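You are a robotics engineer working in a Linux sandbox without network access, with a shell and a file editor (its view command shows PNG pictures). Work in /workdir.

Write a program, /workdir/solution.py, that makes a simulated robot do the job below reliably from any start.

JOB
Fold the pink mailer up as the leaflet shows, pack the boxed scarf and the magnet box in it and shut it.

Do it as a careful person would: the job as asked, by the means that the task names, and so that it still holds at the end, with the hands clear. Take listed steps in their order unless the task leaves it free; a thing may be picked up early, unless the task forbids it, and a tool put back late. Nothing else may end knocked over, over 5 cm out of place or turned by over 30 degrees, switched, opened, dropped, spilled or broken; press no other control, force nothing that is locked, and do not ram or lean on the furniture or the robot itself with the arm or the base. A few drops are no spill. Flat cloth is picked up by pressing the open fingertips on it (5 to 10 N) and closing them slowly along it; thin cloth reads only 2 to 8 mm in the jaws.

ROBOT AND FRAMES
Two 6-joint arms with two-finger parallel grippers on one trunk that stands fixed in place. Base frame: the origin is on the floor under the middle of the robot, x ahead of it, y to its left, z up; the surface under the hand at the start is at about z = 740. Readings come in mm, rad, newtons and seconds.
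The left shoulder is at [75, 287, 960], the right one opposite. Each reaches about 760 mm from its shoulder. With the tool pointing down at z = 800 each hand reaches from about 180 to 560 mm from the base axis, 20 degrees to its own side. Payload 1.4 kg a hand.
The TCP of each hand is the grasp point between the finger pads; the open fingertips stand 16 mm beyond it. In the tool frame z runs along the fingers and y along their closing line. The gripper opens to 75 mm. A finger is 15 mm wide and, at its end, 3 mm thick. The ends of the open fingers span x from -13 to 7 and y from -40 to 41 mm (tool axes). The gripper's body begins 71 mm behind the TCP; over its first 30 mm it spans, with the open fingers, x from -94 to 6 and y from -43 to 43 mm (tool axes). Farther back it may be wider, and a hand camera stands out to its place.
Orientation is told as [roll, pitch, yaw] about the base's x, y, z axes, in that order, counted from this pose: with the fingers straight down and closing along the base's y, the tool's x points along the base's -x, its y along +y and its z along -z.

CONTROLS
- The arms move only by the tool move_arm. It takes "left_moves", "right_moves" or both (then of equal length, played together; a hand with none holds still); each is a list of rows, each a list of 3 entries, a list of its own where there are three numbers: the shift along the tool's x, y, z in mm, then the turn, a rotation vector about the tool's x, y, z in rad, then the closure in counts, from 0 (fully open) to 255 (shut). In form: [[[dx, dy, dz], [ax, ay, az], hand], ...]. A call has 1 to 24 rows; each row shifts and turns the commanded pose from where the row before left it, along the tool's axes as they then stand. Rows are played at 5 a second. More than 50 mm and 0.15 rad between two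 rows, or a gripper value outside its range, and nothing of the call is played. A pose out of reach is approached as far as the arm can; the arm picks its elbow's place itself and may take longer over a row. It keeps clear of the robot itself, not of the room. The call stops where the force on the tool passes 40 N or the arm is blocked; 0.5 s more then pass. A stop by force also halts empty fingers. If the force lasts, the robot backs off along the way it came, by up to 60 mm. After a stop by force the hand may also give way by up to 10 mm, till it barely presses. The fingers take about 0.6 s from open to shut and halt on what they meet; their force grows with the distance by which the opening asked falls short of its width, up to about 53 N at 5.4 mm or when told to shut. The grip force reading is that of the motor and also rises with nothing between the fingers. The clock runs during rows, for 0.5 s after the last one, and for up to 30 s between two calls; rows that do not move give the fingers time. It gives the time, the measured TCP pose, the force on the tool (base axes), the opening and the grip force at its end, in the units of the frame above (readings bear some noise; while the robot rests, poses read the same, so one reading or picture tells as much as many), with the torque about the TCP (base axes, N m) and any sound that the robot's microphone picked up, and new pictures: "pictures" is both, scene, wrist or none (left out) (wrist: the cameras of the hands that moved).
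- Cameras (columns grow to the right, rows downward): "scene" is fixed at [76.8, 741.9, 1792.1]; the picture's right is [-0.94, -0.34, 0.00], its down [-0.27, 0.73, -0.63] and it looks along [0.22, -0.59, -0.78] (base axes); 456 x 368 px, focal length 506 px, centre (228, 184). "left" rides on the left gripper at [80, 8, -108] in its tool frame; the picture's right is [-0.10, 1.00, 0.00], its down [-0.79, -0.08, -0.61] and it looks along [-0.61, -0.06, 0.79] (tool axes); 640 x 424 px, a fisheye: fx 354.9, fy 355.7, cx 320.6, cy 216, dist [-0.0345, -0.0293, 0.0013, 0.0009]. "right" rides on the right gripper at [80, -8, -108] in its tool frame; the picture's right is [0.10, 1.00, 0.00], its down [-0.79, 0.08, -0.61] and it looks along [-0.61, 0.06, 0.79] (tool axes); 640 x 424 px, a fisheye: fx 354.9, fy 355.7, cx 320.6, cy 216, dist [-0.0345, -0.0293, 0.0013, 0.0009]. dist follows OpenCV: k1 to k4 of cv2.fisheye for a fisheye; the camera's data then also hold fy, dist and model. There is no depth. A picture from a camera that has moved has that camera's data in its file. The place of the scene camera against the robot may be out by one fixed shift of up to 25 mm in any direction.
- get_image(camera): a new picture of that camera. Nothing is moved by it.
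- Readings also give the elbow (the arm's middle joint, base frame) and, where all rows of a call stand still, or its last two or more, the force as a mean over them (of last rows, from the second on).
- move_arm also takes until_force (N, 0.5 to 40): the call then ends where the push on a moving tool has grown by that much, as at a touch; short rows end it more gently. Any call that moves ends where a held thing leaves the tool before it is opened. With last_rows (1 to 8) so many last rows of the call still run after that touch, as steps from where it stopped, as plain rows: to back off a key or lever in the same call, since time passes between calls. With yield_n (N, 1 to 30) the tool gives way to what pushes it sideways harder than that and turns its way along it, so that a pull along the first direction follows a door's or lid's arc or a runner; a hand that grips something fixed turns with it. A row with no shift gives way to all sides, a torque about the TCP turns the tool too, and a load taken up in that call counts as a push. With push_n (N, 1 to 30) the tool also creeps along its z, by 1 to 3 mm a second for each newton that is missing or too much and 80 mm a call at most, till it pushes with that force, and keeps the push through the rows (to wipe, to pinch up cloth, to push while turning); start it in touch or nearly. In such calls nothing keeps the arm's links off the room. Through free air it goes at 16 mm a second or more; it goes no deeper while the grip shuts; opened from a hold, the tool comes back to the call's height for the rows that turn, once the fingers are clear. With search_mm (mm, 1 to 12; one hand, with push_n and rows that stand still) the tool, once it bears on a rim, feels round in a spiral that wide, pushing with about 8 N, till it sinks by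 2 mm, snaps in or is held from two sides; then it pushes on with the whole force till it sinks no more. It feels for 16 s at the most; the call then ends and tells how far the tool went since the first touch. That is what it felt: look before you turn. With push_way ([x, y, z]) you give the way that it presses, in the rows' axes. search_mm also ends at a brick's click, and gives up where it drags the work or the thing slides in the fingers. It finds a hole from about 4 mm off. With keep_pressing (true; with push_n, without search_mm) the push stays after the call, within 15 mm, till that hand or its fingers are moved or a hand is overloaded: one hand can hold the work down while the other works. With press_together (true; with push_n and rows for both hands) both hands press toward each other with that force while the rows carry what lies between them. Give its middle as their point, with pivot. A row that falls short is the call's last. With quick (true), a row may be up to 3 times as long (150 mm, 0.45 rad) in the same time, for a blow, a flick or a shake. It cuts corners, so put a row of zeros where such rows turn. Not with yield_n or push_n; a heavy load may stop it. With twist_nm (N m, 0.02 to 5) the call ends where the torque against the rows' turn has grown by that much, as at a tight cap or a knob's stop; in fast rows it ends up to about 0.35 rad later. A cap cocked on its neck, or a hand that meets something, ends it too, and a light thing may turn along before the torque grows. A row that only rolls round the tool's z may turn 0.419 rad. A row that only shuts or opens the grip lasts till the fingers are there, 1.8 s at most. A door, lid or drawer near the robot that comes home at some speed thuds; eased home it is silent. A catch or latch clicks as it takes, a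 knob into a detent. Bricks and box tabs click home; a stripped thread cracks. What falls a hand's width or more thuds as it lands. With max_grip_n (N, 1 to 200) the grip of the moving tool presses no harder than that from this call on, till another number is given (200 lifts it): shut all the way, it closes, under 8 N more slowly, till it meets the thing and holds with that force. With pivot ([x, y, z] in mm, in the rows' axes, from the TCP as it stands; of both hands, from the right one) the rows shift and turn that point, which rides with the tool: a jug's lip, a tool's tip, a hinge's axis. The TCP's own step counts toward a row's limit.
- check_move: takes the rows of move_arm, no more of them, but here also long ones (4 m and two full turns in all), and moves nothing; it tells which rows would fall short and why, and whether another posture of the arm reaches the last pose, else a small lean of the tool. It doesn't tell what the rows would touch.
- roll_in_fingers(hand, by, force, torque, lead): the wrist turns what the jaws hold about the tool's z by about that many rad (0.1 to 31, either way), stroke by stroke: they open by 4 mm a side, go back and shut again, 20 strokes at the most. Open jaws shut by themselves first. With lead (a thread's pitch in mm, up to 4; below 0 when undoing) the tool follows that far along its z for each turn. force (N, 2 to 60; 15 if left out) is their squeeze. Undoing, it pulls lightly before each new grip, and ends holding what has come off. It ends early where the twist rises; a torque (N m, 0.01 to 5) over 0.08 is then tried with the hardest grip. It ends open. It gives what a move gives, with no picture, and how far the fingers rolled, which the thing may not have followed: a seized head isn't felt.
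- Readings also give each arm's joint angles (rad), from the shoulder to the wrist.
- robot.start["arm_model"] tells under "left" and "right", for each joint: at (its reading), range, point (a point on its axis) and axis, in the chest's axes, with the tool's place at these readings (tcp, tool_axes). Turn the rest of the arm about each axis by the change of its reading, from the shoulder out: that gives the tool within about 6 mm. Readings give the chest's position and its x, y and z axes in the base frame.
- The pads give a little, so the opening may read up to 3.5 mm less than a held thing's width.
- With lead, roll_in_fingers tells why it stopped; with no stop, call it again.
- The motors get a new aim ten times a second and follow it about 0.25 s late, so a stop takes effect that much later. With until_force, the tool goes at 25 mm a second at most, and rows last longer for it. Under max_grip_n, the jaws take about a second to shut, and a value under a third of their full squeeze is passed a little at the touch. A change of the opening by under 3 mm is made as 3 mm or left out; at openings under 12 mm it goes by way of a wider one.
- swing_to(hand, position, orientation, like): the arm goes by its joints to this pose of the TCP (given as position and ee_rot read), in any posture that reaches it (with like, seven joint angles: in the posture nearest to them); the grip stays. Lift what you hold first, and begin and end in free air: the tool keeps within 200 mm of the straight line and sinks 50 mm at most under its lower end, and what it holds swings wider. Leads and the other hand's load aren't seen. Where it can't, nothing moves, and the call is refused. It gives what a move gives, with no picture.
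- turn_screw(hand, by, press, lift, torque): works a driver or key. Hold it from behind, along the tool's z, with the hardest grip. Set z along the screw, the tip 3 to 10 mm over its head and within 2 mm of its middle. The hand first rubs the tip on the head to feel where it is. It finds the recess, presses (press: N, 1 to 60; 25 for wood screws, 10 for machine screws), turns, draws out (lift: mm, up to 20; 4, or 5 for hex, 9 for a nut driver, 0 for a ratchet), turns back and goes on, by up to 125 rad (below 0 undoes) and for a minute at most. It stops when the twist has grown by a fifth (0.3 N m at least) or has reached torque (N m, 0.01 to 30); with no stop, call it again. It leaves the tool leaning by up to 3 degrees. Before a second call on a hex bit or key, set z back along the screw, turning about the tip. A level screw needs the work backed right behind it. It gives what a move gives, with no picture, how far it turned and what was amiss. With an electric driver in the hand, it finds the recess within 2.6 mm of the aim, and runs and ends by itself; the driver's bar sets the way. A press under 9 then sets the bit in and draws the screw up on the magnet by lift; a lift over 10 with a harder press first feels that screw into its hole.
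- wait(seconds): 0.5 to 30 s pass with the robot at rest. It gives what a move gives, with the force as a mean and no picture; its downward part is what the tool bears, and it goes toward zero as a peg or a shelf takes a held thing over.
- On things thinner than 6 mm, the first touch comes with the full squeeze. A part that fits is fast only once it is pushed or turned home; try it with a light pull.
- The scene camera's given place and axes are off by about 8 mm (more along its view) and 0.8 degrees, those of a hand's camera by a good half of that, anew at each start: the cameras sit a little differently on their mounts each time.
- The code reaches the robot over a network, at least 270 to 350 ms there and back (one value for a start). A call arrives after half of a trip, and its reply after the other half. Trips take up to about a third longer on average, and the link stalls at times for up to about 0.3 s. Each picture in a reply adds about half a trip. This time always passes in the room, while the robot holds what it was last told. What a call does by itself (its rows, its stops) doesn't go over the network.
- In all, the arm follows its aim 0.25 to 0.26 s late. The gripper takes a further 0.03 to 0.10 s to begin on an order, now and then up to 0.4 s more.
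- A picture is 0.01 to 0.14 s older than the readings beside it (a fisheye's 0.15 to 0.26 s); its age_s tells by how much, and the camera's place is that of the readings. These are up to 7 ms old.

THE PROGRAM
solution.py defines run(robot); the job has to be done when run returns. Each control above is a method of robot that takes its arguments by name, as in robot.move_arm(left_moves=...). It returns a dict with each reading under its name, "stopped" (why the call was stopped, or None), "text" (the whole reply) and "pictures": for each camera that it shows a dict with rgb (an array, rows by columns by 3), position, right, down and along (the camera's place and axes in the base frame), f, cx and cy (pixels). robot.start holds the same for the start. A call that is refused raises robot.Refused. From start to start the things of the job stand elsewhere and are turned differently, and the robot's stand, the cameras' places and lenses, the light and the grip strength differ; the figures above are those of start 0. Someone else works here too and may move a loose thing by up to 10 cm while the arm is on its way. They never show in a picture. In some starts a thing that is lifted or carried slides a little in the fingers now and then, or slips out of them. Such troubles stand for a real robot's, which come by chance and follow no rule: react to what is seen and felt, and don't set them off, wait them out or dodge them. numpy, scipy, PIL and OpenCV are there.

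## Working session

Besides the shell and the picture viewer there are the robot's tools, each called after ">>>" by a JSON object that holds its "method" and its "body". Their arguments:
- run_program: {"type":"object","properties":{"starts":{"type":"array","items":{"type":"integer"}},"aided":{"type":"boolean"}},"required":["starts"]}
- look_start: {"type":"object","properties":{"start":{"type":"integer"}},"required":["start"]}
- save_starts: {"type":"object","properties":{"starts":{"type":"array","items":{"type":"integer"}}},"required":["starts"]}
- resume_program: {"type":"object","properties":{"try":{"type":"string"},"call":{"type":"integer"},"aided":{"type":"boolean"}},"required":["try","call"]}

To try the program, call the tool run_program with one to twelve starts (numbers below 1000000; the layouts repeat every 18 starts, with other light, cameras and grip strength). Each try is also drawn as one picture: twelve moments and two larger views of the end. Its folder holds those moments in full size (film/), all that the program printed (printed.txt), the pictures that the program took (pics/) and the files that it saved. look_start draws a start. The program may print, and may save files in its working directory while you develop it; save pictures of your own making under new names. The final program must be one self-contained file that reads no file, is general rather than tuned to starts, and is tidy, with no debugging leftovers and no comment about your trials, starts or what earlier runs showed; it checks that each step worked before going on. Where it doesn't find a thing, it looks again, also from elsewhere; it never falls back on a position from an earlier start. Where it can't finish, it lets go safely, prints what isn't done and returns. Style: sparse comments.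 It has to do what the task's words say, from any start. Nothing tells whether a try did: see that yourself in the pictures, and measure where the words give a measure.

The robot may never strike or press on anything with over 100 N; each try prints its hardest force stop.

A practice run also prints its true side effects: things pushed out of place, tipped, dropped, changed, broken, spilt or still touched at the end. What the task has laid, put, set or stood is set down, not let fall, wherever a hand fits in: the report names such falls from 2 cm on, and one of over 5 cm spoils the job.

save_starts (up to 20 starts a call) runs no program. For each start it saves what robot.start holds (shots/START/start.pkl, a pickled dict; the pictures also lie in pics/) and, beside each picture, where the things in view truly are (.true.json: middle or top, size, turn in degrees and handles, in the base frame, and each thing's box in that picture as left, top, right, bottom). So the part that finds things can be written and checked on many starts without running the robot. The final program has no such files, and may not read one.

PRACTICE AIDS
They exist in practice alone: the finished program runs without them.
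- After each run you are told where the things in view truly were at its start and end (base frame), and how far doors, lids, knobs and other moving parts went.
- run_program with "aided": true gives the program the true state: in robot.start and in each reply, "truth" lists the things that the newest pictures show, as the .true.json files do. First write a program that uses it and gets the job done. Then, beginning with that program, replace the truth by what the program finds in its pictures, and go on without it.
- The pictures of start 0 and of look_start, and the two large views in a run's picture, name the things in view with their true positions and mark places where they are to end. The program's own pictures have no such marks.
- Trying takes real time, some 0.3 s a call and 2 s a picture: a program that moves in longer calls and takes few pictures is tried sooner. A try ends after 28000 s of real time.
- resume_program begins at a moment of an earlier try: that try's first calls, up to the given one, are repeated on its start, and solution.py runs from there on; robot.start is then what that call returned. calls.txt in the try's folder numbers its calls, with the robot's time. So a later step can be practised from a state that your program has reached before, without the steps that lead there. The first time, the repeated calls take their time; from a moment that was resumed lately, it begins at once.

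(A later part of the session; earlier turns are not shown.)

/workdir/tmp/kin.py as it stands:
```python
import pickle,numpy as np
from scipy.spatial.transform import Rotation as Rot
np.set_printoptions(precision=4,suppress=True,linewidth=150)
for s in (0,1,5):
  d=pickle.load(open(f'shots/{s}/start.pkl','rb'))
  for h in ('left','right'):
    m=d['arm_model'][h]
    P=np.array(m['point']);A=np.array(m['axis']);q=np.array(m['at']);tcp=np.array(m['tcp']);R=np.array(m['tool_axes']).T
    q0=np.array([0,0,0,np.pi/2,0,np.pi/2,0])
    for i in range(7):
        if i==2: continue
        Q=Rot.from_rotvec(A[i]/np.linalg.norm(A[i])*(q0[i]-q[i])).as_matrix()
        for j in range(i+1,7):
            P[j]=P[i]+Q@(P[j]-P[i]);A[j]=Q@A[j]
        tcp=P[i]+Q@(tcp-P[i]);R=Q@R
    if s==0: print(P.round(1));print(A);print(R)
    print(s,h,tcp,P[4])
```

```bash
cd /workdir && cat dev/rig.py dev/dev.py dev/x9.py
```

```text
TIP = vec(3, 0, 14.5)
UP = vec(0, 0, 1)
TRUNK = vec(-60, -430, 835), vec(175, 430, 890)
MIRROR = np.diag([1.0, -1.0, 1.0, 1.0])


class Trouble(Exception):
    pass


def cs(deg):
    return math.cos(math.radians(deg)), math.sin(math.radians(deg))


def tool(point, z, x, at=TIP):
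    z = unit(z)
    x = unit(x - z * (z @ x))
    R = np.c_[x, np.cross(z, x), z]
    return frame(R, np.asarray(point, float) - R @ at)


def pose(point, ahead, inward, camera, at=TIP):
    """The tool with its point `at` here, the fingers tipped ahead and inward, the camera on this bearing."""
    z = vec(math.tan(math.radians(ahead)), -math.tan(math.radians(inward)), -1)
    return tool(point, z, vec(*cs(camera), 0), at)


def shifted(T, by):
    return frame(T[:3, :3], T[:3, 3] + by)


def between(A, B, step, turn=0.12):
    w, d = rv(A[:3, :3].T @ B[:3, :3]), B[:3, 3] - A[:3, 3]
    n = max(1, math.ceil(np.linalg.norm(d) / step), math.ceil(np.linalg.norm(w) / turn))
    return [frame(A[:3, :3] @ rm(w * k / n), A[:3, 3] + d * k / n) for k in range(1, n + 1)]


def closure(opening):
    return int(round(255 * (1 - min(max(opening, 0), 75) / 75)))


class Arm:
    """Poses are in the mailer's frame, mirrored for the right arm so that +y is the arm's own side."""

    def __init__(self, rig, name):
        self.rig, self.name, self.s = rig, name, SIDE[name]
        self.offset = np.zeros(6)
        self.sag = np.zeros(6)
        self.lens = None
        self.seen = False
        self.aim = self.read()
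        self.grip = closure(self.opening)

    @property
    def opening(self):
        return self.rig.last[self.name + '_opening']

    @property
    def other(self):
        return self.rig.right if self.s > 0 else self.rig.left

    def angle(self, name):
        return self.rig.angles[name if name in PANELS else part(name, self.s)]

    def own(self, T):
        return T if self.s > 0 else MIRROR @ T @ MIRROR

    def read(self):
        last = self.rig.last
        return frame(Rot.from_euler('xyz', last[self.name + '_ee_rot']).as_matrix() @ R0, last[self.name + '_position'])

    def q(self):
        return joints(self.name, self.read())[0]

    def in_base(self):
        return links(self.name, self.q() + self.offset)[-1]

    def pose(self):
        return self.own(inv(self.rig.mailer) @ self.in_base())

    def tip(self, at=TIP):
        return apply(self.pose(), at)

    def solve(self, T):
        return joints(self.name, self.rig.mailer @ self.own(T))[0] - self.offset

    def slack(self, T):
        U = self.rig.mailer @ self.own(T)
        V = links(self.name, self.solve(T))[-1]
        camera = apply(V, [80, 8 * self.s, -117])
        gap = np.linalg.norm(camera - np.clip(camera, *TRUNK)) - 40
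        return min(joints(self.name, U)[1], joints(self.name, V)[1], gap / 150)

    def within_reach(self, T):
        """T itself, or T leaned a little about the fingertip where the arm would pass a limit or meet the trunk."""
        tip = apply(T, TIP)

        def lean(w):
            return frame(rm(w), tip - rm(w) @ tip) @ T
        for _ in range(14):
            slack = self.slack(T)
            if slack > 0.015:
                return T
            T = lean(0.018 * unit([self.slack(lean(w)) - slack + 1e-9 for w in np.eye(3) * .004]))
        raise Trouble(f'the {self.name} arm does not reach {tip.round()}')

    def route(self, poses, step):
        out, A = [], self.aim
        for T in map(self.within_reach, poses):
            q = np.clip(self.solve(T) + self.sag, LIMITS[:, 0] + .01, LIMITS[:, 1] - .01)
            B = links(self.name, q)[-1]
            leg = between(A, B, step)
            if min(joints(self.name, U)[1] for U in leg) < 0:
                q0, leg = joints(self.name, A)[0], [A]
                for t in np.linspace(0, 1, 2 + int(abs(q - q0).max() / .08))[1:]:
                    leg += between(leg[-1], links(self.name, q0 + t * (q - q0))[-1], step)
                leg = leg[1:]
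            out.append(leg)
            A = B
        return out

    def go(self, *poses, **how):
        return self.rig.go({self: poses}, **how)

    def settle(self, T, tries=2, near=1.2, **how):
        """Come to rest at T, making up for sag and friction."""
        T = self.within_reach(T)
        self.go(T, still=2, **how)
        for _ in range(tries):
            if np.linalg.norm(self.tip() - apply(T, TIP)) < near:
                break
            self.sag = np.clip(self.sag + 0.9 * (self.solve(T) - self.q()), -.06, .06)
            self.go(T, still=2)

    def set_grip(self, opening, rows=2, **how):
        self.grip = closure(opening)
        return self.rig.play({self: [(self.aim, self.grip)] * rows}, **how)

    def press(self, force, by=(0, 0, 0), rows=6, **how):
        """Push on what lies below with this force while sliding by so much."""
        return self.rig.press({self: self.rig.mailer[:3, :3] @ (vec(1, self.s, 1) * by)}, force, rows, **how)

    def level(self, by):
        """Pressing lets the robot's own aim creep down; take its height from the readings again."""
        self.aim = shifted(self.aim, UP * (self.read()[2, 3] + by - self.aim[2, 3]))

    def rise(self, by):
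        self.sag, start = np.zeros(6), self.read()[2, 3]
        for _ in range(4):
            path = between(self.aim, shifted(self.aim, UP * by), 12)
            self.rig.play({self: [(T, self.grip) for T in path + path[-1:]]})
            if self.read()[2, 3] > start + 5:
                break
        self.level(1)


class Rig:
    def __init__(self, robot):
        self.robot, self.last = robot, robot.start
        self.mailer = np.eye(4)
        self.angles = dict.fromkeys(CREASES, 0.0)
        self.left, self.right = Arm(self, 'left'), Arm(self, 'right')
        self.arms = (self.left, self.right)
        self.heard = ''
        self.drift = 2

    def go(self, targets, step=30, opening=None, still=0, **how):
        """Take each arm through its poses; opening is one number or one for each pose."""
        legs = {arm: arm.route(poses, step) for arm, poses in targets.items()}
        paths = {}
        for arm, route in legs.items():
            grips = [arm.grip] * len(route) if opening is None else \
                [closure(o) for o in np.broadcast_to(opening, len(route))]
            paths[arm], before = [], arm.grip
            for leg, grip in zip(route, grips):
                paths[arm] += [(T, round(before + (grip - before) * (k + 1) / len(leg))) for k, T in enumerate(leg)]
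                before = grip
        n = max(map(len, paths.values())) + still
        return self.play({arm: p + p[-1:] * (n - len(p)) for arm, p in paths.items()}, **how)

    def set_grips(self, opening, rows=3, **how):
        return self.play({arm: [(arm.aim, closure(opening))] * rows for arm in self.arms}, **how)

    def press(self, shifts, force, rows, **how):
        self.drift = 12
        way = sum(arm.in_base()[:3, :3].T @ -UP for arm in shifts) / len(shifts)
        paths = {arm: [(shifted(arm.aim, by * (k + 1) / rows), arm.grip) for k in range(rows)] for arm, by in shifts.items()}
        return self.play(paths, push_n=force, push_way=unit(way).tolist(), **how)

    def play(self, paths, **how):
        """Send the rows; False if the robot cut them short."""
        n, first = len(next(iter(paths.values()))), 0
        while first < n:
            rows = {}
            for arm, path in paths.items():
                rows[arm.name + '_moves'] = moves = []
                for T, grip in path[first:first + 24]:
                    T = between(arm.aim, T, 48, .145)[0]
                    d = inv(arm.aim) @ T
                    moves.append([d[:3, 3].tolist(), rv(d[:3, :3]).tolist(), int(grip)])
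                    arm.aim, arm.grip = T, grip
            self.last = self.robot.move_arm(**rows, pictures='none', **how)
            text = self.last['text']
            self.heard += ' '.join(line for line in text.split('\n') if line.startswith(('heard', 'sound')))
            short = bool(self.last['stopped']) or 'out of reach' in text or 'would meet' in text
            for arm in paths:
                if short:
                    arm.aim = arm.read()
                elif 'push_n' in how:
                    arm.level(-how['push_n'] / 3)
            slipped = re.search(r'stopped in row (\d+).*left the tool', text)
            if short and not slipped:
                return False
            first += int(slipped[1]) if slipped else 24
        return True

    def fuse(self, arm, hand):
        """Share what a picture told of the hand's place between the mailer's place and the arm's offsets."""
        M, q = self.mailer, arm.q()
        loose = np.radians(vec(.3, .5, .5, .9, .9, .9) if arm.seen else vec(2, 2, 2, 3, 3, 3))

        def place(x):
            return M @ frame(rz(x[2]), [x[0], x[1], 0])

        def misfit(x):
            offset = joints(arm.name, place(x) @ hand)[0] - q
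            return np.r_[(offset - arm.offset) / loose, offset / .08, x / (self.drift * vec(1, 1, .35))]

        self.mailer = place(least_squares(misfit, np.zeros(3), diff_step=None).x)
        arm.offset = joints(arm.name, self.mailer @ hand)[0] - q
        arm.seen, self.drift = True, 3


# ---- development only: truth, logs, resume, replica
import pickle, sys, glob, traceback, os
np.set_printoptions(precision=1, suppress=True, linewidth=170)
TN = {'front wall': 'front', 'back wall': 'back', 'lid': 'lid', 'tuck flap': 'tuck'}
for _a, _b in (('left', 'L'), ('right', 'R')):
    TN.update({_a + ' ' + k: v + _b for k, v in (('front ear', 'fear'), ('back ear', 'bear'), ('outer wall', 'outer'), ('wall top', 'top'), ('inner wall', 'inner'), ('lid wing', 'wing'))})
IDS = {(385, 270): 0, (508, 365): 1, (441, 331): 2, (455, 356): 3, (388, 288): 4, (502, 302): 5, (438, 378): 6, (431, 229): 7, (367, 272): 8, (460, 415): 9, (496, 217): 10, (449, 257): 11, (518, 343): 12, (505, 341): 13, (527, 293): 14, (498, 335): 15, (524, 275): 16, (457, 341): 17}
def start_id(robot):
    for t in robot.start.get('truth', []):
        if t['name'] == 'boxed scarf': return IDS.get((int(t['centre'][0]), int(t['centre'][1])))
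def brief(a): return ' '.join(f'{k}{v:.0f}' for k, v in a.items() if abs(v) > 1.5)
def overlay(view, camera, angles, k=2):
    im = cv2.resize(view.rgb[..., ::-1], None, fx=k, fy=k, interpolation=cv2.INTER_CUBIC); S = Sight(view)
    i, local, _, _, pink = S.outline(camera, angles); at = S.place(camera, angles, i, local)[2]
    for p, c in zip((at + .5) * k - .5, pink): cv2.circle(im, (int(p[0] * 16), int(p[1] * 16)), 20, (255, 0, 0) if c else (0, 120, 255), -1, cv2.LINE_AA, 4)
    return im
class Tap:
    def __init__(s, robot): s.r = robot; s.start = robot.start; s.n = 0; s.Refused = robot.Refused; s.truth = {}; s.things = {}; s.eat(robot.start)
    def eat(s, r):
        if 'sim' in r: s.truth = dict(r['sim']['ang']); s.sim = r['sim']
        for t in r.get('truth', []):
            if 'now' in t: s.truth[TN[t['name'][12:]]] = t['now']
            else: s.things[t['name']] = t
    def __getattr__(s, name):
        f = getattr(s.r, name)
        if not callable(f): return f
        def call(**kw):
            r = f(**kw); s.n += 1; s.eat(r)
            for l in r['text'].split('\n'):
                if l and not l.startswith(('clock', 'left_', 'right_', 'chest', 'left joints', 'right joints', 'stops so far')) and name != 'get_image': print('   !', s.n, l[:200])
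            return r
        return call
class Dev(Job):
    AIDED = True
    def __init__(s, robot):
        s.replica = 'sim' in robot.start
        super().__init__(Tap(robot)); s.shots = []; s.states = []; s.id = start_id(robot); s.done = None; s.rng = np.random.default_rng(1)
        if not s.replica and robot.start['clock'] > 0:
            for f in sorted(glob.glob('/workdir/runs/*/states.pkl'))[::-1]:
                hit = [z for z in pickle.load(open(f, 'rb')) if abs(z['clock'] - robot.start['clock']) < .11 and np.allclose(z['pos'], robot.start['left_position'] + robot.start['right_position'], atol=.6)]
                if hit: s.restore(hit[-1]); print('resumed', f, s.done); break
            else: raise SystemExit('no state')
    def state(s, name):
        return dict(done=name, n=s.robot.n, id=s.id, truth=dict(s.robot.truth), things=s.robot.things, clock=s.last['clock'], pos=s.last['left_position'] + s.last['right_position'],
                    rig=pickle.dumps({k: v for k, v in s.__dict__.items() if k in s.KEEP}), arms=pickle.dumps([{k: v for k, v in a.__dict__.items() if k != 'rig'} for a in s.arms]))
    KEEP = ('bias', 'drift', 'mailer', 'angles', 'heard', 'home', 'items')
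    def restore(s, z):
        s.__dict__.update(pickle.loads(z['rig'])); s.done, s.robot.n, s.id = z['done'], z['n'], z['id']; s.robot.truth = {**z['truth'], **s.robot.truth}; s.robot.things = {**z['things'], **s.robot.things}
        for a, d in zip(s.arms, pickle.loads(z['arms'])): a.__dict__.update(d)
    def mark(s, name):
        s.last = s.robot.wait(seconds=.5); z = s.state(name); print(f'=== {name} call {s.robot.n} t {s.last["clock"]:.0f}', brief(s.robot.truth))
        if s.replica:
            z['sim'] = s.robot.r.dump(); print('   hits', ' '.join(f'{k}={v[0]:.0f}@{v[1]}' for k, v in s.robot.r.hits.items())); s.robot.r.hits.clear(); z['frame'] = len(s.robot.r.film or []); print('   frame', z['frame'])
        s.states.append(z)
    def save(s):
        if not s.replica: pickle.dump(s.states, open('states.pkl', 'wb')); pickle.dump(s.shots, open('shots.pkl', 'wb'))
    def true_mailer(s):
        if s.replica: M = s.robot.sim['M']; return frame(rz(math.degrees(math.atan2(M[1, 0], M[0, 0]))), [*M[:2, 3], 740])
        t = s.robot.things['pink mailer']; return frame(rz(t['yaw'] + 90), [*t['centre'][:2], 740])
    def where(s):
        if s.replica: M = s.robot.sim['M']; return f'M {M[:2,3].round()} {math.degrees(math.atan2(M[1,0],M[0,0])):.0f} tilt {math.degrees(math.acos(min(1,M[2,2]))):.0f}'
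        t = s.robot.things.get('pink mailer'); return f"M {t['centre'][:2]} {t['yaw']+90:.0f} tilt {t['tilt']}" if t else ''
    def note(s, arm, text='', pic=True):
        if pic and not s.replica:
            r = s.robot.get_image(camera=arm.name); s.shots.append(dict(n=s.robot.n, arm=arm.name, pic=r['pictures'][arm.name], camera=inv(s.mailer) @ arm.in_base() @ arm.lens, lens=arm.lens, truth=dict(s.robot.truth), note=text, things=dict(s.robot.things)))
        print(f' {s.robot.n}' + (f' f{len(s.robot.r.film)}' if s.replica else ''), f'{arm.name[0]} {text} tip', arm.tip(), 'o', arm.opening, 'F', s.last[arm.name + '_contact_force'], brief(s.robot.truth), s.where())
    def true_item(s, name):
        if s.replica: M = s.robot.sim['items'][name]; return frame(rz(math.degrees(math.atan2(M[1, 0], M[0, 0]))), M[:3, 3]), math.degrees(math.acos(min(1, M[2, 2])))
        t = s.robot.things[name]; return frame(rz(t['yaw']), t['centre']), t['tilt']
    def find(s, arm, name, around, reach):
        if s.replica:
            s.last = s.robot.wait(seconds=.5); sim = s.robot.sim; V = arm.in_base() @ inv(sim['hand'][arm.name]) @ sim['items'][name]
            U = frame(rz(math.degrees(math.atan2(V[1, 0], V[0, 0]))), V[:3, 3] + UP * ITEMS[name][2] / 2)
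            if np.linalg.norm(U[:2, 3] - around[:2]) > reach: U = None
        else:
            pic = s.robot.get_image(camera=arm.name)['pictures'][arm.name]; view = View(pic); camera = arm.in_base() @ arm.lens
            U, q = spot(view, camera, gripper_mask(view, arm.lens, arm.opening), ITEMS[name], around, reach)
            s.shots.append(dict(n=s.robot.n, arm=arm.name, pic=pic, base=camera, lens=arm.lens, opening=arm.opening, item=name, around=around, reach=reach, U=U, q=q, things=dict(s.robot.things), truth=dict(s.robot.truth), camera=inv(s.mailer) @ camera))
            print(f'    q {q:.2f}', end='')
            if q < .42: U = None
        T, tilt = s.true_item(name); yaw = lambda U: round(math.degrees(math.atan2(U[1, 0], U[0, 0])) % 180)
        print(f' {s.robot.n} {arm.name[0]} find {name}', *(() if U is None else (U[:3, 3], yaw(U))), 'true', T[:3, 3], yaw(T), 'tilt', round(tilt), 'in box', apply(inv(s.true_mailer()), T[:3, 3]))
        return U
    def survey(s):
        if s.replica:
            s.mailer = s.true_mailer(); s.go({a: [pose((-30, 110, 110), 10, 15, 180)] for a in s.arms}, still=1)
            for a in s.arms: s.look(a)
        else: super().survey()
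    def calibrate(s):
        print('survey', s.mailer[:2, 3], round(math.degrees(math.asin(s.mailer[1, 0]))), s.where()); super().calibrate()
    def look(s, arm, *a, **kw):
        before = arm.tip()
        if s.replica:
            s.last = s.robot.wait(seconds=.5); sim = s.robot.sim; s.angles.update(sim['ang'])
            U = inv(s.true_mailer()) @ sim['hand'][arm.name] @ frame(rm(s.rng.normal(size=3) * .003), s.rng.normal(size=3) * .5); s.fuse(arm, U); r = None
        else:
            pic = s.robot.get_image(camera=arm.name)['pictures'][arm.name]
            if s.AIDED: s.mailer = s.true_mailer() @ getattr(s, 'bias', np.eye(4))
            z = dict(n=s.robot.n, arm=arm.name, pic=pic, camera=inv(s.mailer) @ arm.in_base() @ arm.lens, lens=arm.lens, truth=dict(s.robot.truth), prior=dict(s.angles), args=(a, kw), things=dict(s.robot.things), opening=arm.opening, by=[f.name for f in traceback.extract_stack()[-4:-1]], mailer=s.mailer)
            s.shots.append(z)
            if s.AIDED:
                s.angles.update(s.robot.truth); A = vec(*s.angles.values()); loose = 5 if arm.seen else 15
                r = Sight(View(pic)).fit(z['camera'], A, loose, np.full(16, .5), (30, 20, 12, 8, 5, 3, 3) if arm.seen else (50, 40, 30, 20, 12, 8, 5, 3, 3))
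                if r['hits'].sum() > 25: s.fuse(arm, r['camera'] @ inv(arm.lens)); s.bias = inv(s.true_mailer()) @ s.mailer
            else: r = s.see(arm, View(pic), *a, **kw)
            z['fit'] = r
        print(f' {s.robot.n} {arm.name[0]} look', f"{r['hits'].sum():.0f}/{r['shown'].sum():.0f}" if r else '', 'tip', arm.tip(), 'moved', arm.tip() - before, brief(s.robot.truth), s.where())
        return r
def harness(robot, body, cls=Dev):
    keep = sys.stdout; sys.stdout = open('out.txt', 'w', buffering=1); job = None
    try: job = cls(robot); body(job)
    except BaseException: traceback.print_exc(file=sys.stdout, limit=-4); print(traceback.format_exc()[-300:], file=keep)
    finally:
        if job: job.save()
        sys.stdout.close(); sys.stdout = keep

def s_survey(j): j.survey(); j.square(True)
def s_back(j): j.back_wall()
def s_square(j): j.park(*j.arms); j.square()
def s_front(j): j.front_wall()
def s_fover(j):
    j.front_over()
    if j.replica: preset(j, 83, front=88); preset(j, 84, back=74); j.look(j.worker())
def s_ears1(j):
    w = j.worker(); j.park(w); j.unhold(w.other); j.hold_floor(w.other); j.sweep_ear(w, -1); j.sweep_ear(w, 1); j.park(w)
def s_ears2(j):
    w = j.worker().other; j.unhold(w); j.hold_floor(w.other); j.sweep_ear(w, -1); j.sweep_ear(w, 1); j.park(w)
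def s_nudge(j):
    w = j.worker().other; [j.nudge(w, e) for e, n in ((-1, 'front'), (1, 'back')) if j.angles[n] < 83]; j.park(w)
def s_side1(j): j.roll_side(j.worker().other)
def s_side2(j): w = j.worker(); j.unhold(w); j.roll_side(w)
def s_seat(j): w = j.worker(); j.lean_lid(w); j.leave_wall(w.other); j.look(w.other); j.park(*j.arms)
def s_pack(j): j.pack('boxed scarf', CARD); j.pack('magnet box', CARD + 18)
def s_centre(j): j.centre()
def s_wings(j): j.fold_wings()
def s_crease(j): j.crease_wings()
def s_tuck(j): j.fold_tuck(j.left)
def s_in(j): j.tuck_in(j.left)
def s_shut(j): j.shut_lid(j.left)
STEPS = [s_survey, s_back, s_square, s_front, s_fover, s_ears1, s_ears2, s_nudge, s_side1, s_side2, s_seat, s_pack, s_centre, s_wings, s_crease, s_tuck, s_in, s_shut]
def body(j, until=None):
    names = [f.__name__ for f in STEPS]
    for f in STEPS[names.index(j.done) + 1 if j.done else 0:]:
        f(j); j.mark(f.__name__)
        if f.__name__ == until: break
def run(robot): harness(robot, body)
```

```bash
cd /workdir && cat dev/kin.py dev/cam.py dev/model.py dev/eye.py
```

```text
import math
import re
import numpy as np
import cv2
from scipy.optimize import least_squares
from scipy.spatial.transform import Rotation as Rot

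R0 = np.diag([-1.0, 1.0, -1.0])
SIDE = {'left': 1, 'right': -1}
LIMITS = np.array([[-2.583, 3.019], [-1.536, 2.059], [0.035, 3.054],
                   [-1.536, 1.536], [0.035, 3.107], [-2.059, 2.059]])
FORE, FORE_UP = math.hypot(245, 60), math.atan2(60, 245)


def vec(*a):
    return np.array(a, float)


def unit(v):
    return np.asarray(v, float) / np.linalg.norm(v)


def rm(v):
    return cv2.Rodrigues(np.asarray(v, float))[0]


def rv(R):
    return Rot.from_matrix(R).as_rotvec()


def rx(deg):
    return rm([math.radians(deg), 0, 0])


def ry(deg):
    return rm([0, math.radians(deg), 0])


def rz(deg):
    return rm([0, 0, math.radians(deg)])


def frame(R=np.eye(3), p=(0, 0, 0)):
    T = np.eye(4)
    T[:3, :3], T[:3, 3] = R, p
    return T


def inv(T):
    return frame(T[:3, :3].T, -T[:3, :3].T @ T[:3, 3])


def apply(T, pts):
    return np.asarray(pts, float) @ T[:3, :3].T + T[:3, 3]


def links(hand, q):
    """Shoulder, elbow, wrist and wrist-centre points and the tool's pose at these joint angles."""
    s = SIDE[hand]
    R = rm([0, 0, -s * q[0]])
    shoulder = vec(60, 300 * s, 960) + R @ [20, 0, 0]
    R = R @ rm([0, q[1], 0])
    elbow = shoulder + R @ [0, 0, 264]
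    R = R @ rm([0, q[2] - math.pi / 2, 0])
    wrist = elbow + R @ [245, 0, 60]
    R = R @ rm([0, q[3], 0])
    centre = wrist + R @ [74, 0, 0]
    R = R @ rm([0, 0, s * (q[4] - math.pi / 2)]) @ rm([-s * q[5], 0, 0]) @ ry(90)
    return shoulder, elbow, wrist, centre, frame(R, centre + R @ [44, 0, 166.3])


def joints(hand, T):
    """Joint angles for a tool pose and their least distance from a limit (below 0: out of reach)."""
    s = SIDE[hand]
    R = T[:3, :3]
    w = T[:3, 3] - R @ [44, 0, 166.3] - [60, 300 * s, 960]
    az = math.atan2(w[1], w[0])
    L = rm([0, 0, -az]) @ R
    z = L[:, 2]
    pitch = math.atan2(-z[2], z[0])
    yaw = math.asin(np.clip(z[1], -1, 1))
    x = (rm([0, pitch, 0]) @ rm([0, 0, yaw])).T @ L[:, 0]
    roll = math.atan2(x[1], -x[2])
    r = math.hypot(w[0], w[1]) - 20 - 74 * math.cos(pitch)
    h = w[2] + 74 * math.sin(pitch)
    d = math.hypot(r, h)
    c = (d * d - 264 ** 2 - FORE ** 2) / (2 * 264 * FORE)
    bend = math.acos(np.clip(c, -1, 1))
    q1 = math.atan2(r, h) - math.atan2(FORE * math.sin(bend), 264 + FORE * math.cos(bend))
    q2 = bend + FORE_UP
    q = vec(-s * az, q1, q2, pitch - q1 - q2 + math.pi / 2, math.pi / 2 + s * yaw, -s * roll)
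    slack = min((q - LIMITS[:, 0]).min(), (LIMITS[:, 1] - q).min(), (508 - d) / 100)
    return q, slack


class View:
    """A picture with its lens and its place as the robot reads it."""

    def __init__(self, pic):
        self.rgb = np.asarray(pic['rgb'])
        self.f = vec(pic['f'], pic.get('fy', pic['f']))
        self.c = vec(pic['cx'], pic['cy'])
        self.dist = pic.get('dist') if pic.get('model') == 'fisheye' else None
        u, _, vt = np.linalg.svd(np.c_[pic['right'], pic['down'], pic['along']])
        self.pose = frame(u @ vt, pic['position'])

    def bend(self, t):
        k, u = self.dist, t * t
        return t * (1 + u * (k[0] + u * (k[1] + u * (k[2] + u * k[3]))))

    def project(self, p):
        if self.dist is None:
            return p[..., :2] / np.maximum(p[..., 2:], 1) * self.f + self.c
        r = np.hypot(p[..., 0], p[..., 1]) + 1e-9
        t = np.minimum(np.arctan2(r, p[..., 2]), 1.45)
        return p[..., :2] * (self.bend(t) / r)[..., None] * self.f + self.c

    def rays(self, px):
        m = (np.asarray(px, float) - self.c) / self.f
        if self.dist is None:
            d = np.concatenate([m, np.ones_like(m[..., :1])], -1)
            return d / np.linalg.norm(d, axis=-1, keepdims=True)
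        r = np.hypot(m[..., 0], m[..., 1]) + 1e-9
        grid = np.linspace(0, 1.45, 600)
        t = np.interp(r, self.bend(grid), grid)
        return np.concatenate([m * (np.sin(t) / r)[..., None], np.cos(t)[..., None]], -1)


# The mailer's die line in its own frame: origin under the middle of the floor panel, x toward the lid.
CARD = 2.7
TABLE = 740.0
WALL_X, WALL_Y, WALL_H, TOP_W, INNER_H = 54.0, 88.0, 61.3, 7.0, 58.4
EAR_Y, WING_Y, LID_L, TUCK_L = 85.3, 77.5, 104.4, 54.3


def die_line():
    """name: (parent, point on the crease, crease axis, outline); a third number 1 starts a cut edge."""
    notch = [(-114.3 + 10.5 * math.sin(a), -10.5 * math.cos(a), 1) for a in np.linspace(0, math.pi, 7)]
    corner = [(259, 71.6, 1), (266.5, 67.3, 1), (272, 61, 1), (274, 55, 1)]
    panels = {
        'floor': (None, (0, 0), (1, 0), [(-54, -88, 0), (54, -88, 0), (54, 88, 0), (-54, 88, 0)]),
        'front': ('floor', (-54, 0), (0, 1),
                  [(-54, -85.3, 0), (-54, 85.3, 0), (-114.3, 85.3, 1)] + notch[::-1] + [(-114.3, -85.3, 0)]),
        'back': ('floor', (54, 0), (0, -1), [(54, -85.3, 0), (115.3, -85.3, 0), (115.3, 85.3, 0), (54, 85.3, 0)]),
        'lid': ('back', (115.3, 0), (0, -1), [(115.3, -77.5, 0), (219.7, -77.5, 0), (219.7, 77.5, 0), (115.3, 77.5, 0)]),
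        'tuck': ('lid', (219.7, 0), (0, -1),
                 [(219.7, -72.3, 1)] + [(x, -y, c) for x, y, c in corner] + corner[::-1] + [(219.7, 72.3, 0)])}
    half = {
        'fear': ('front', 85.3, [(-57, 85.3, 1), (-57, 130.5, 1), (-61, 134.5, 1), (-96.5, 134.5, 1), (-110.8, 110, 1),
                                 (-112.5, 85.3, 0)]),
        'bear': ('back', 85.3, [(57, 85.3, 1), (57, 130.5, 1), (61, 134.5, 1), (97.2, 134.5, 1), (111.3, 110, 1),
                                (112.8, 85.3, 0)]),
        'outer': ('floor', 88, [(-55.3, 88, 1), (-55.3, 149.3, 0), (55.3, 149.3, 1), (55.3, 88, 0)]),
        'top': ('outer', 149.3, [(-51.4, 149.3, 1), (-51.1, 156.3, 0), (51.1, 156.3, 1), (51.4, 149.3, 0)]),
        'inner': ('top', 156.3, [(-51.1, 156.3, 1), (-48.3, 214.7, 1), (-39, 214.7, 0), (-17, 214.7, 1), (17, 214.7, 0),
                                 (39, 214.7, 1), (48.3, 214.7, 1), (51.1, 156.3, 0)]),
        'wing': ('lid', 77.5, [(117.3, 77.5, 0), (119.7, 88.3, 1), (125.2, 98.6, 1), (136, 110.5, 1), (149.4, 121, 1),
                               (161.8, 128.7, 1), (194.5, 128.7, 1), (212.6, 77.5, 0)])}
    for s in (1, -1):
        for name, (parent, y, outline) in half.items():
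            panels[part(name, s)] = (part(parent, s) if parent in half else parent, (0, s * y), (s, 0),
                                     [(a, s * b, c) for a, b, c in outline])
    return panels


def part(name, s):
    return name + ('L' if s > 0 else 'R')


PANELS = die_line()
CREASES = [n for n in PANELS if n != 'floor']


def fold(angles):
    """Each panel's move from the flat blank to these crease angles (degrees)."""
    out = {'floor': np.eye(4)}
    for name in CREASES:
        parent, at, axis, _ = PANELS[name]
        R, p = rm(vec(*axis, 0) * math.radians(angles.get(name, 0))), vec(*at, CARD / 2)
        out[name] = out[parent] @ frame(R, p - R @ p)
    return out


NAMES = list(PANELS)
SLOTS = [vec((17.6 * a, 79.3 * b, 1), (38.9 * a, 79.3 * b, 1), (38.9 * a, 83.5 * b, 1), (17.6 * a, 83.5 * b, 1))
         for a in (1, -1) for b in (1, -1)]


def rim_samples(pitch=4.5):
    """Rows of panel, x, y, outward normal, and the panel across a crease (-1 at a cut edge, -2 at a slot)."""
    rows = []
    loops = [(name, vec(*PANELS[name][3]), 1) for name in NAMES] + [('floor', slot, -1) for slot in SLOTS]
    for name, loop, sense in loops:
        ends = np.roll(loop, -1, 0)
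        turn = sense * np.sign((loop[:, 0] * ends[:, 1] - loop[:, 1] * ends[:, 0]).sum())
        near = [n for n in NAMES if name == PANELS[n][0] or n == PANELS[name][0]]
        for a, b in zip(loop, ends):
            d = b[:2] - a[:2]
            out, count = unit([d[1], -d[0]]) * turn, max(1, round(np.linalg.norm(d) / pitch))
            for k in range(count):
                p = a[:2] + d * (k + .5) / count
                across = [NAMES.index(n) for n in near if not a[2] and
                          cv2.pointPolygonTest(np.float32(PANELS[n][3])[:, :2].copy(), tuple(p + out), False) > 0]
                rows.append([NAMES.index(name), *p, *out, across[0] if across else -1 if sense > 0 else -2])
    return np.array(rows)


def half_planes():
    out = np.tile(vec(0, 0, -1), (len(NAMES), 12, 1))
    for k, name in enumerate(NAMES):
        hull = cv2.convexHull(np.float32(PANELS[name][3])[:, :2].copy())[:, 0].astype(float)
        for i, (a, b) in enumerate(zip(hull, np.roll(hull, -1, 0))):
            n = unit([b[1] - a[1], a[0] - b[0]])
            out[k, i] = *n, -n @ a
    return out


def lineage(name):
    return [] if name == 'floor' else [name] + lineage(PANELS[name][0])


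RIM, BOUNDS = rim_samples(), half_planes()
OWNER, ACROSS = RIM[:, 0].astype(int), RIM[:, 5].astype(int)
MOVES = np.array([[c in lineage(n) for c in CREASES] for n in NAMES])


def crossings(eye, points, F):
    """For each panel, how far beyond each point (mm) the sight line meets it; nan where it misses."""
    e = np.einsum('kji,kj->ki', F[:, :3, :3], eye - F[:, :3, 3]) - [0, 0, CARD / 2]
    far = np.linalg.norm(points - eye, axis=1)
    d = ((points - eye) / far[:, None]) @ F[:, :3, :3]
    t = -e[:, None, 2] / (d[..., 2] + 1e-9)
    at = e[:, None, :2] + d[..., :2] * t[..., None]
    inside = (at @ BOUNDS[:, :, :2].transpose(0, 2, 1) + BOUNDS[:, None, :, 2]).max(-1) < 0
    return np.where(inside & (t > 0), t - far, np.nan)


def strip(img, at, normal, steps):
    P = (at[:, None] + normal[:, None] * steps[:, None]).astype('float32')
    return cv2.remap(img, P[..., 0], P[..., 1], cv2.INTER_LINEAR)


class Sight:
    """Fits the camera's place and the crease angles to the mailer's edges in one picture."""

    def __init__(self, view):
        self.view = view
        rgb = cv2.GaussianBlur(view.rgb.astype('float32'), (0, 0), .7)
        dark = cv2.morphologyEx((view.rgb.max(-1) < 80).astype('uint8'), cv2.MORPH_OPEN, np.ones((7, 7)))
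        dark = cv2.dilate(dark, np.ones((7, 7)))
        dark[:3], dark[-3:], dark[:, :3], dark[:, -3:] = 1, 1, 1, 1
        self.layers = np.dstack([rgb[..., 0] - rgb[..., 1], rgb[..., 1], 1 - dark]).astype('float32')

    def outline(self, camera, angles):
        """The rim samples that should show as edges, their places and what lies behind them."""
        F = np.array(list(fold(dict(zip(CREASES, angles))).values()))
        eye, R = camera[:3, 3], F[OWNER, :3, :3]
        height = np.einsum('ki,ki->k', F[:, :3, 2], eye - F[:, :3, 3]) - CARD / 2
        local = np.c_[RIM[:, 1:3], CARD * (height[OWNER] > 0)]
        P = np.einsum('nij,nj->ni', R, local) + F[OWNER, :3, 3]
        out = np.einsum('nij,nj->ni', R[:, :, :2], RIM[:, 3:5])
        along = np.cross(out, R[:, :, 2])
        ray = P - eye
        far = np.linalg.norm(ray, axis=1)
        side = np.cross(along, ray)
        side *= (np.sign((side * out).sum(1)) / np.linalg.norm(side, axis=1))[:, None]
        keep = (ACROSS < 0) | (height[OWNER] * height[ACROSS] < 0)
        keep &= (abs(height[OWNER]) > .1 * far) & (ray @ camera[:3, 2] > .3 * far)
        i = np.flatnonzero(keep)
        inner = crossings(eye, P[i] - .8 * out[i], F)
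        inner[OWNER[i], np.arange(len(i))] = np.nan
        i = i[~(inner < 1).any(0)]
        beyond = crossings(eye, P[i] + 2.5 * side[i], F)
        clear = ~(beyond < -3).any(0)
        bare = np.isnan(beyond).all(0) | (ACROSS[i] == -2)
        faced = (ACROSS[i] == -1) & ((ray[i] * out[i]).sum(1) < -.35 * far[i])
        i, bare, faced = i[clear], bare[clear], faced[clear]
        return i, local[i], along[i], side[i], bare | faced

    def place(self, camera, angles, i, local):
        F = np.array(list(fold(dict(zip(CREASES, angles))).values()))
        P = np.einsum('nij,nj->ni', F[OWNER[i], :3, :3], local) + F[OWNER[i], :3, 3]
        return F, P, self.view.project(apply(inv(camera), P))

    def match(self, camera, angles, reach):
        i, local, along, side, pink = self.outline(camera, angles)
        _, P, at = self.place(camera, angles, i, local)
        t, s = (self.view.project(apply(inv(camera), P + d)) - at for d in (along, side))
        n = np.c_[-t[:, 1], t[:, 0]] / (np.linalg.norm(t, axis=1)[:, None] + 1e-9)
        n *= np.sign((n * s).sum(1))[:, None]
        steps = np.arange(-reach - 1, reach + 1.01, .5)
        g = strip(self.layers, at, n, steps)
        drop = g[:, :-4] - g[:, 4:]
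        edge = np.where(pink[:, None], drop[..., 0] / 14, np.hypot(drop[..., 0], drop[..., 1]) / 9)
        edge *= (g[:, 2:-2, 2] > .9) & (g[:, :-4, 0] > 12)
        k = np.clip((np.sqrt(np.maximum(edge, 0)) * (1 - .4 * (steps[2:-2] / reach) ** 2)).argmax(1), 1, edge.shape[1] - 2)
        lo, mid, hi = (edge[np.arange(len(i)), k + d] for d in (-1, 0, 1))
        off = steps[2:-2][k] + .5 * np.clip((hi - lo) / (2 * (2 * mid - hi - lo) + 1e-6), -.5, .5)
        shown = g[:, len(steps) // 2, 2] > .9
        return i, local, n, at + n * off[:, None], off, (mid > 1) * np.where(pink, 1, .5), shown * np.where(pink, 1, .5)

    def fit(self, camera, angles, loose, spread, reaches):
        """loose: how far the fingertip may be out (mm); spread: the same for each angle (degrees)."""
        first, guess = camera, angles
        sigma = np.r_[[loose * .004] * 3, [loose] * 3, spread]
        for reach in reaches:
            i, local, n, found, _, weight, _ = self.match(camera, angles, reach)
            for _ in range(3):
                F, P, at = self.place(camera, angles, i, local)
                r = ((at - found) * n).sum(1)
                grad = np.stack([((self.view.project(apply(inv(camera), P + d)) - at) * n).sum(1)
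                                 for d in np.eye(3) * .1], 1) * 10
                axes = np.array([F[k + 1, :3, :3] @ [*PANELS[c][2], 0] for k, c in enumerate(CREASES)])
                hinges = np.array([apply(F[k + 1], [*PANELS[c][1], CARD / 2]) for k, c in enumerate(CREASES)])
                bend = np.cross(P, grad) @ axes.T - grad @ np.cross(axes, hinges).T
                J = np.c_[-np.cross(P - camera[:3, 3], grad), -grad, np.radians(bend) * MOVES[OWNER[i]]]
                w = weight / (1 + (r / (reach / 5)) ** 2) / (reach / 2) ** 2
                error = np.r_[rv(camera[:3, :3] @ first[:3, :3].T), camera[:3, 3] - first[:3, 3], angles - guess]
                H = J.T @ (J * w[:, None]) + np.diag(sigma ** -2)
                x = np.linalg.solve(H, -J.T @ (r * w) - error / sigma ** 2)
                camera, angles = frame(rm(x[:3]) @ camera[:3, :3], camera[:3, 3] + x[3:6]), angles + x[6:]
        i, _, _, _, off, weight, shown = self.match(camera, angles, 3)
        hits = weight * (abs(off) < 1.3)
        return dict(camera=camera, angles=angles, doubt=np.sqrt(np.diag(np.linalg.inv(H)))[6:],
                    hits=np.bincount(OWNER[i], hits, len(NAMES)), shown=np.bincount(OWNER[i], shown, len(NAMES)))


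def nominal_lens(s):
    along = unit([-.6088, -.0596 * s, .7911])
    right = unit([-.0975 * s, .9952, 0])
    right = unit(right - along * (right @ along))
    return frame(np.c_[right, np.cross(along, right), along], [80, 7.8 * s + 1, -107.5])


def finger_outline(opening):
    corners = vec((9.1, 21.6, -58), (9.1, 21.4, -52), (9.1, 6, -15.2), (9.1, 1.44, 10.75), (9.1, -.9, 10.75),
                  (-2.9, -.9, 10.75), (-32.8, .15, -25))
    rows = []
    for s in (1, -1):
        V = (corners + [0, opening / 2, 0]) * [1, s, 1]
        for a, b, n in zip(V, V[1:], (3, 14, 10, 1, 4, 14) if opening > 30 else (3, 14, 10, 1)):
            rows += [np.r_[a + (b - a) * (k + 1) / (n + 1), unit(b - a) * s] for k in range(n)]
    return np.array(rows)


def find_lens(s, shots):
    """The camera's place on the gripper, from the fingers' outline in (picture, opening) pairs."""
    base = nominal_lens(s)

    def lens(x):
        return frame(rm(x[:3] * .002) @ base[:3, :3], base[:3, 3] + x[3:])

    def shown(view, rows, x):
        at = view.project(apply(inv(lens(x)), rows[:, :3]))
        t = view.project(apply(inv(lens(x)), rows[:, :3] + rows[:, 3:])) - at
        n = np.c_[-t[:, 1], t[:, 0]] / np.linalg.norm(t, axis=1)[:, None]
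        return at + n * .55, n

    def misfit(x, matches):
        return np.concatenate([((shown(view, rows, x)[0] - found) * n).sum(1) * good
                               for view, rows, found, n, good in matches] + [x * .25])

    x = np.zeros(6)
    for reach in (26, 14, 8, 5, 3):
        matches, steps = [], np.arange(-reach, reach + .01, .25)
        for view, opening in shots:
            rows = finger_outline(opening)
            at, n = shown(view, rows, x)
            g = strip(cv2.GaussianBlur(view.rgb.astype('float32'), (0, 0), .7), at, n, steps)
            rise = g[:, 6:] - g[:, :-6]
            edge = np.linalg.norm(rise, axis=-1) * (rise.sum(-1) > 0)
            matches.append((view, rows, at + n * steps[3:-3][edge.argmax(1)][:, None], n, edge.max(1) > 20))
        x = least_squares(misfit, x, loss='soft_l1', f_scale=reach / 8, args=(matches,)).x
    return lens(x)


def gripper_mask(view, lens, opening):
    """1 where the hand's own fingers and body fill its camera's picture."""
    finger = vec((9.5, -1, 13), (9.5, 2, 13), (-4, -1, 13), (-4, 2, 13), (9.5, -1, -20), (9.5, 7, -20), (-38, -1, -20),
                 (-38, 7, -20), (9.5, -1, -58), (9.5, 22, -52), (-97, -1, -50), (-97, 22, -50))
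    body = vec(*[(x, y, z) for x in (-95, 8) for y in (-47, 47) for z in (-62, -85)])
    mask = np.zeros(view.rgb.shape[:2], 'uint8')
    for V in [body] + [(half + [0, opening / 2, 0]) * [1, s, 1] for s in (1, -1) for half in (finger[:8], finger[4:])]:
        at = view.project(apply(inv(lens), (V[:, None] + V).reshape(-1, 3) / 2))
        cv2.fillConvexPoly(mask, cv2.convexHull(at.round().astype('int32')), 1)
    return cv2.dilate(mask, np.ones((5, 5)))


def is_pink(rgb):
    r, g, b = np.moveaxis(np.asarray(rgb, 'float32'), -1, 0)
    return (r - g > np.minimum(.12 * g + 3, 11 + (255 - r) / 2)) & (r > 70) & (b > .86 * g) & (r > b)


def spot(view, camera, hidden, size, around, reach):
    """The place of a box's top face within reach of a point at its height, and how well its four edges show."""
    layers = np.dstack([cv2.GaussianBlur(view.rgb.astype('float32'), (0, 0), .8), 1 - hidden]).astype('float32')
    to_camera, pitch = inv(camera), 2.0

    def sample(P):
        at = view.project(apply(to_camera, P)).astype('float32')
        return cv2.remap(layers, at[..., 0], at[..., 1], cv2.INTER_LINEAR)

    def step(inside, outside):
        rise = ((inside - outside)[..., :3] / (inside[..., :3] + 30)).max(-1)
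        known = np.minimum(inside[..., 3], outside[..., 3]) > .9
        return np.float32(known * (np.clip(rise / .08, 0, 1) - is_pink(inside[..., :3]) - .5))

    half = [round(s / 2 / pitch) for s in size[:2]]
    n = int(reach / pitch) + half[0]
    grid, best = np.mgrid[-n:n + 1, -n:n + 1, :1][..., 0].transpose(1, 2, 0) * pitch, (-9,)
    for yaw in range(0, 180, 6):
        P = grid @ rz(yaw).T + around
        plan, sides = sample(P), []
        for axis in (0, 1):
            window = (2 * half[1] - 2, 1) if axis == 0 else (1, 2 * half[0] - 2)
            for s in (1, -1):
                edge = step(np.roll(plan, 2 * s, axis), np.roll(plan, -2 * s, axis))
                sides.append(np.roll(cv2.blur(edge, window), -s * half[axis], axis))
        score = cv2.blur(np.mean(sides, 0) + np.min(sides, 0), (3, 3)) - 9 * (np.linalg.norm(grid, axis=-1) > reach)
        k = np.unravel_index(score.argmax(), score.shape)
        best = max(best, (score[k], yaw, *P[k]))
    t = np.linspace(-.9, .9, 14)
    rim = np.array([np.r_[a * size[0] / 2, b * size[1] / 2, 0, normal] for s in (1, -1) for u in t
                    for a, b, normal in ((s, u, (s, 0, 0)), (u, s, (0, s, 0)))])

    def place(x):
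        return frame(rz(x[0]), x[1:])

    def profile(x, steps):
        return sample(apply(place(x), rim[:, None, :3] + rim[:, None, 3:] * steps[:, None]))

    def misfit(x, found, weight):
        d = (found - camera[:3, 3]) @ place(x)[:3, :3]
        eye = apply(inv(place(x)), camera[:3, 3])
        off = ((eye - d * eye[2] / d[:, 2:] - rim[:, :3]) * rim[:, 3:]).sum(1)
        return np.r_[off * weight, (x[3] - around[2]) / 4]

    x = vec(*best[1:])
    for width in (7, 4, 3):
        steps = np.arange(-width - 1, width + 1.1, .5)
        g = profile(x, steps)
        rise = ((g[:, :-4] - g[:, 4:])[..., :3] / (g[:, :-4, :3] + 30)).max(-1)
        rise *= np.minimum(g[:, :-4, 3], g[:, 4:, 3]) > .9
        found = apply(place(x), rim[:, :3] + rim[:, 3:] * steps[2:-2][rise.argmax(1), None])
        x = least_squares(misfit, x, loss='cauchy', f_scale=width / 4, args=(found, rise.max(1) > .03)).x
    sides = step(*profile(x, vec(-2.5, 2.5)).transpose(1, 0, 2)).reshape(2, -1, 2).mean(1)
    return place(x), sides.mean() + sides.min()


def silhouette(angles):
    """Points round each panel of the mailer at these crease angles."""
    F = fold(angles)
    loops = [np.array(PANELS[n][3])[:, :2] for n in NAMES]
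    loops = [np.c_[np.stack([a, (a + np.roll(a, -1, 0)) / 2], 1).reshape(-1, 2), np.full(2 * len(a), CARD / 2)] for a in loops]
    return np.vstack([apply(F[n], a) for n, a in zip(NAMES, loops)]), np.cumsum([len(a) for a in loops])[:-1]


class Shade:
    """Compares the mailer's silhouette with the pink in a picture, taken from this place in the mailer's frame."""

    def __init__(self, view, camera, hidden=0):
        self.view, self.camera, self.shrink = view, camera, 2 if view.dist is None else 4
        pink, dark = is_pink(view.rgb), view.rgb.max(-1) < 75
        vote = np.float32((1 - hidden) * np.where(pink, 1, np.where(dark, 0, -1)))
        self.vote = cv2.resize(vote, None, fx=1 / self.shrink, fy=1 / self.shrink, interpolation=cv2.INTER_AREA)
        self.total = float(self.vote.clip(0).sum()) + 200

    def share(self, move, shape):
        at = (self.view.project(apply(inv(self.camera) @ move, shape[0])) + .5) / self.shrink - .5
        mask = np.zeros(self.vote.shape, 'uint8')
        for loop in np.split((at.clip(-999, 999) * 8).astype('int32'), shape[1]):
            cv2.fillPoly(mask, [loop], 1, shift=3)
        return float(self.vote[mask > 0].sum()) / self.total


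def seek(shades, angles, reach, turns):
    """The move of the mailer on the table that suits these pictures best, and the share of their pink it explains."""
    shape = silhouette(angles)

    def move(x):
        return frame(rz(x[2]), [x[0], x[1], 0])

    def score(x):
        return np.mean([shade.share(move(x), shape) for shade in shades])

    def climb(x):
        for size in (12, 12, 12, 6, 6, 6, 3, 3, 3, 1.5, 1.5):
            x = max(x + size * np.r_[np.zeros((1, 3)), np.diag([1, 1, .4]), -np.diag([1, 1, .4])], key=score)
        return x

    shifts = np.linspace(-reach, reach, 1 + 2 * round(reach / 30))
    coarse = sorted((vec(x, y, turn) for x in shifts for y in shifts for turn in turns), key=score)
    x = max(map(climb, coarse[-4:]), key=score)
    return move(x), score(x)
```

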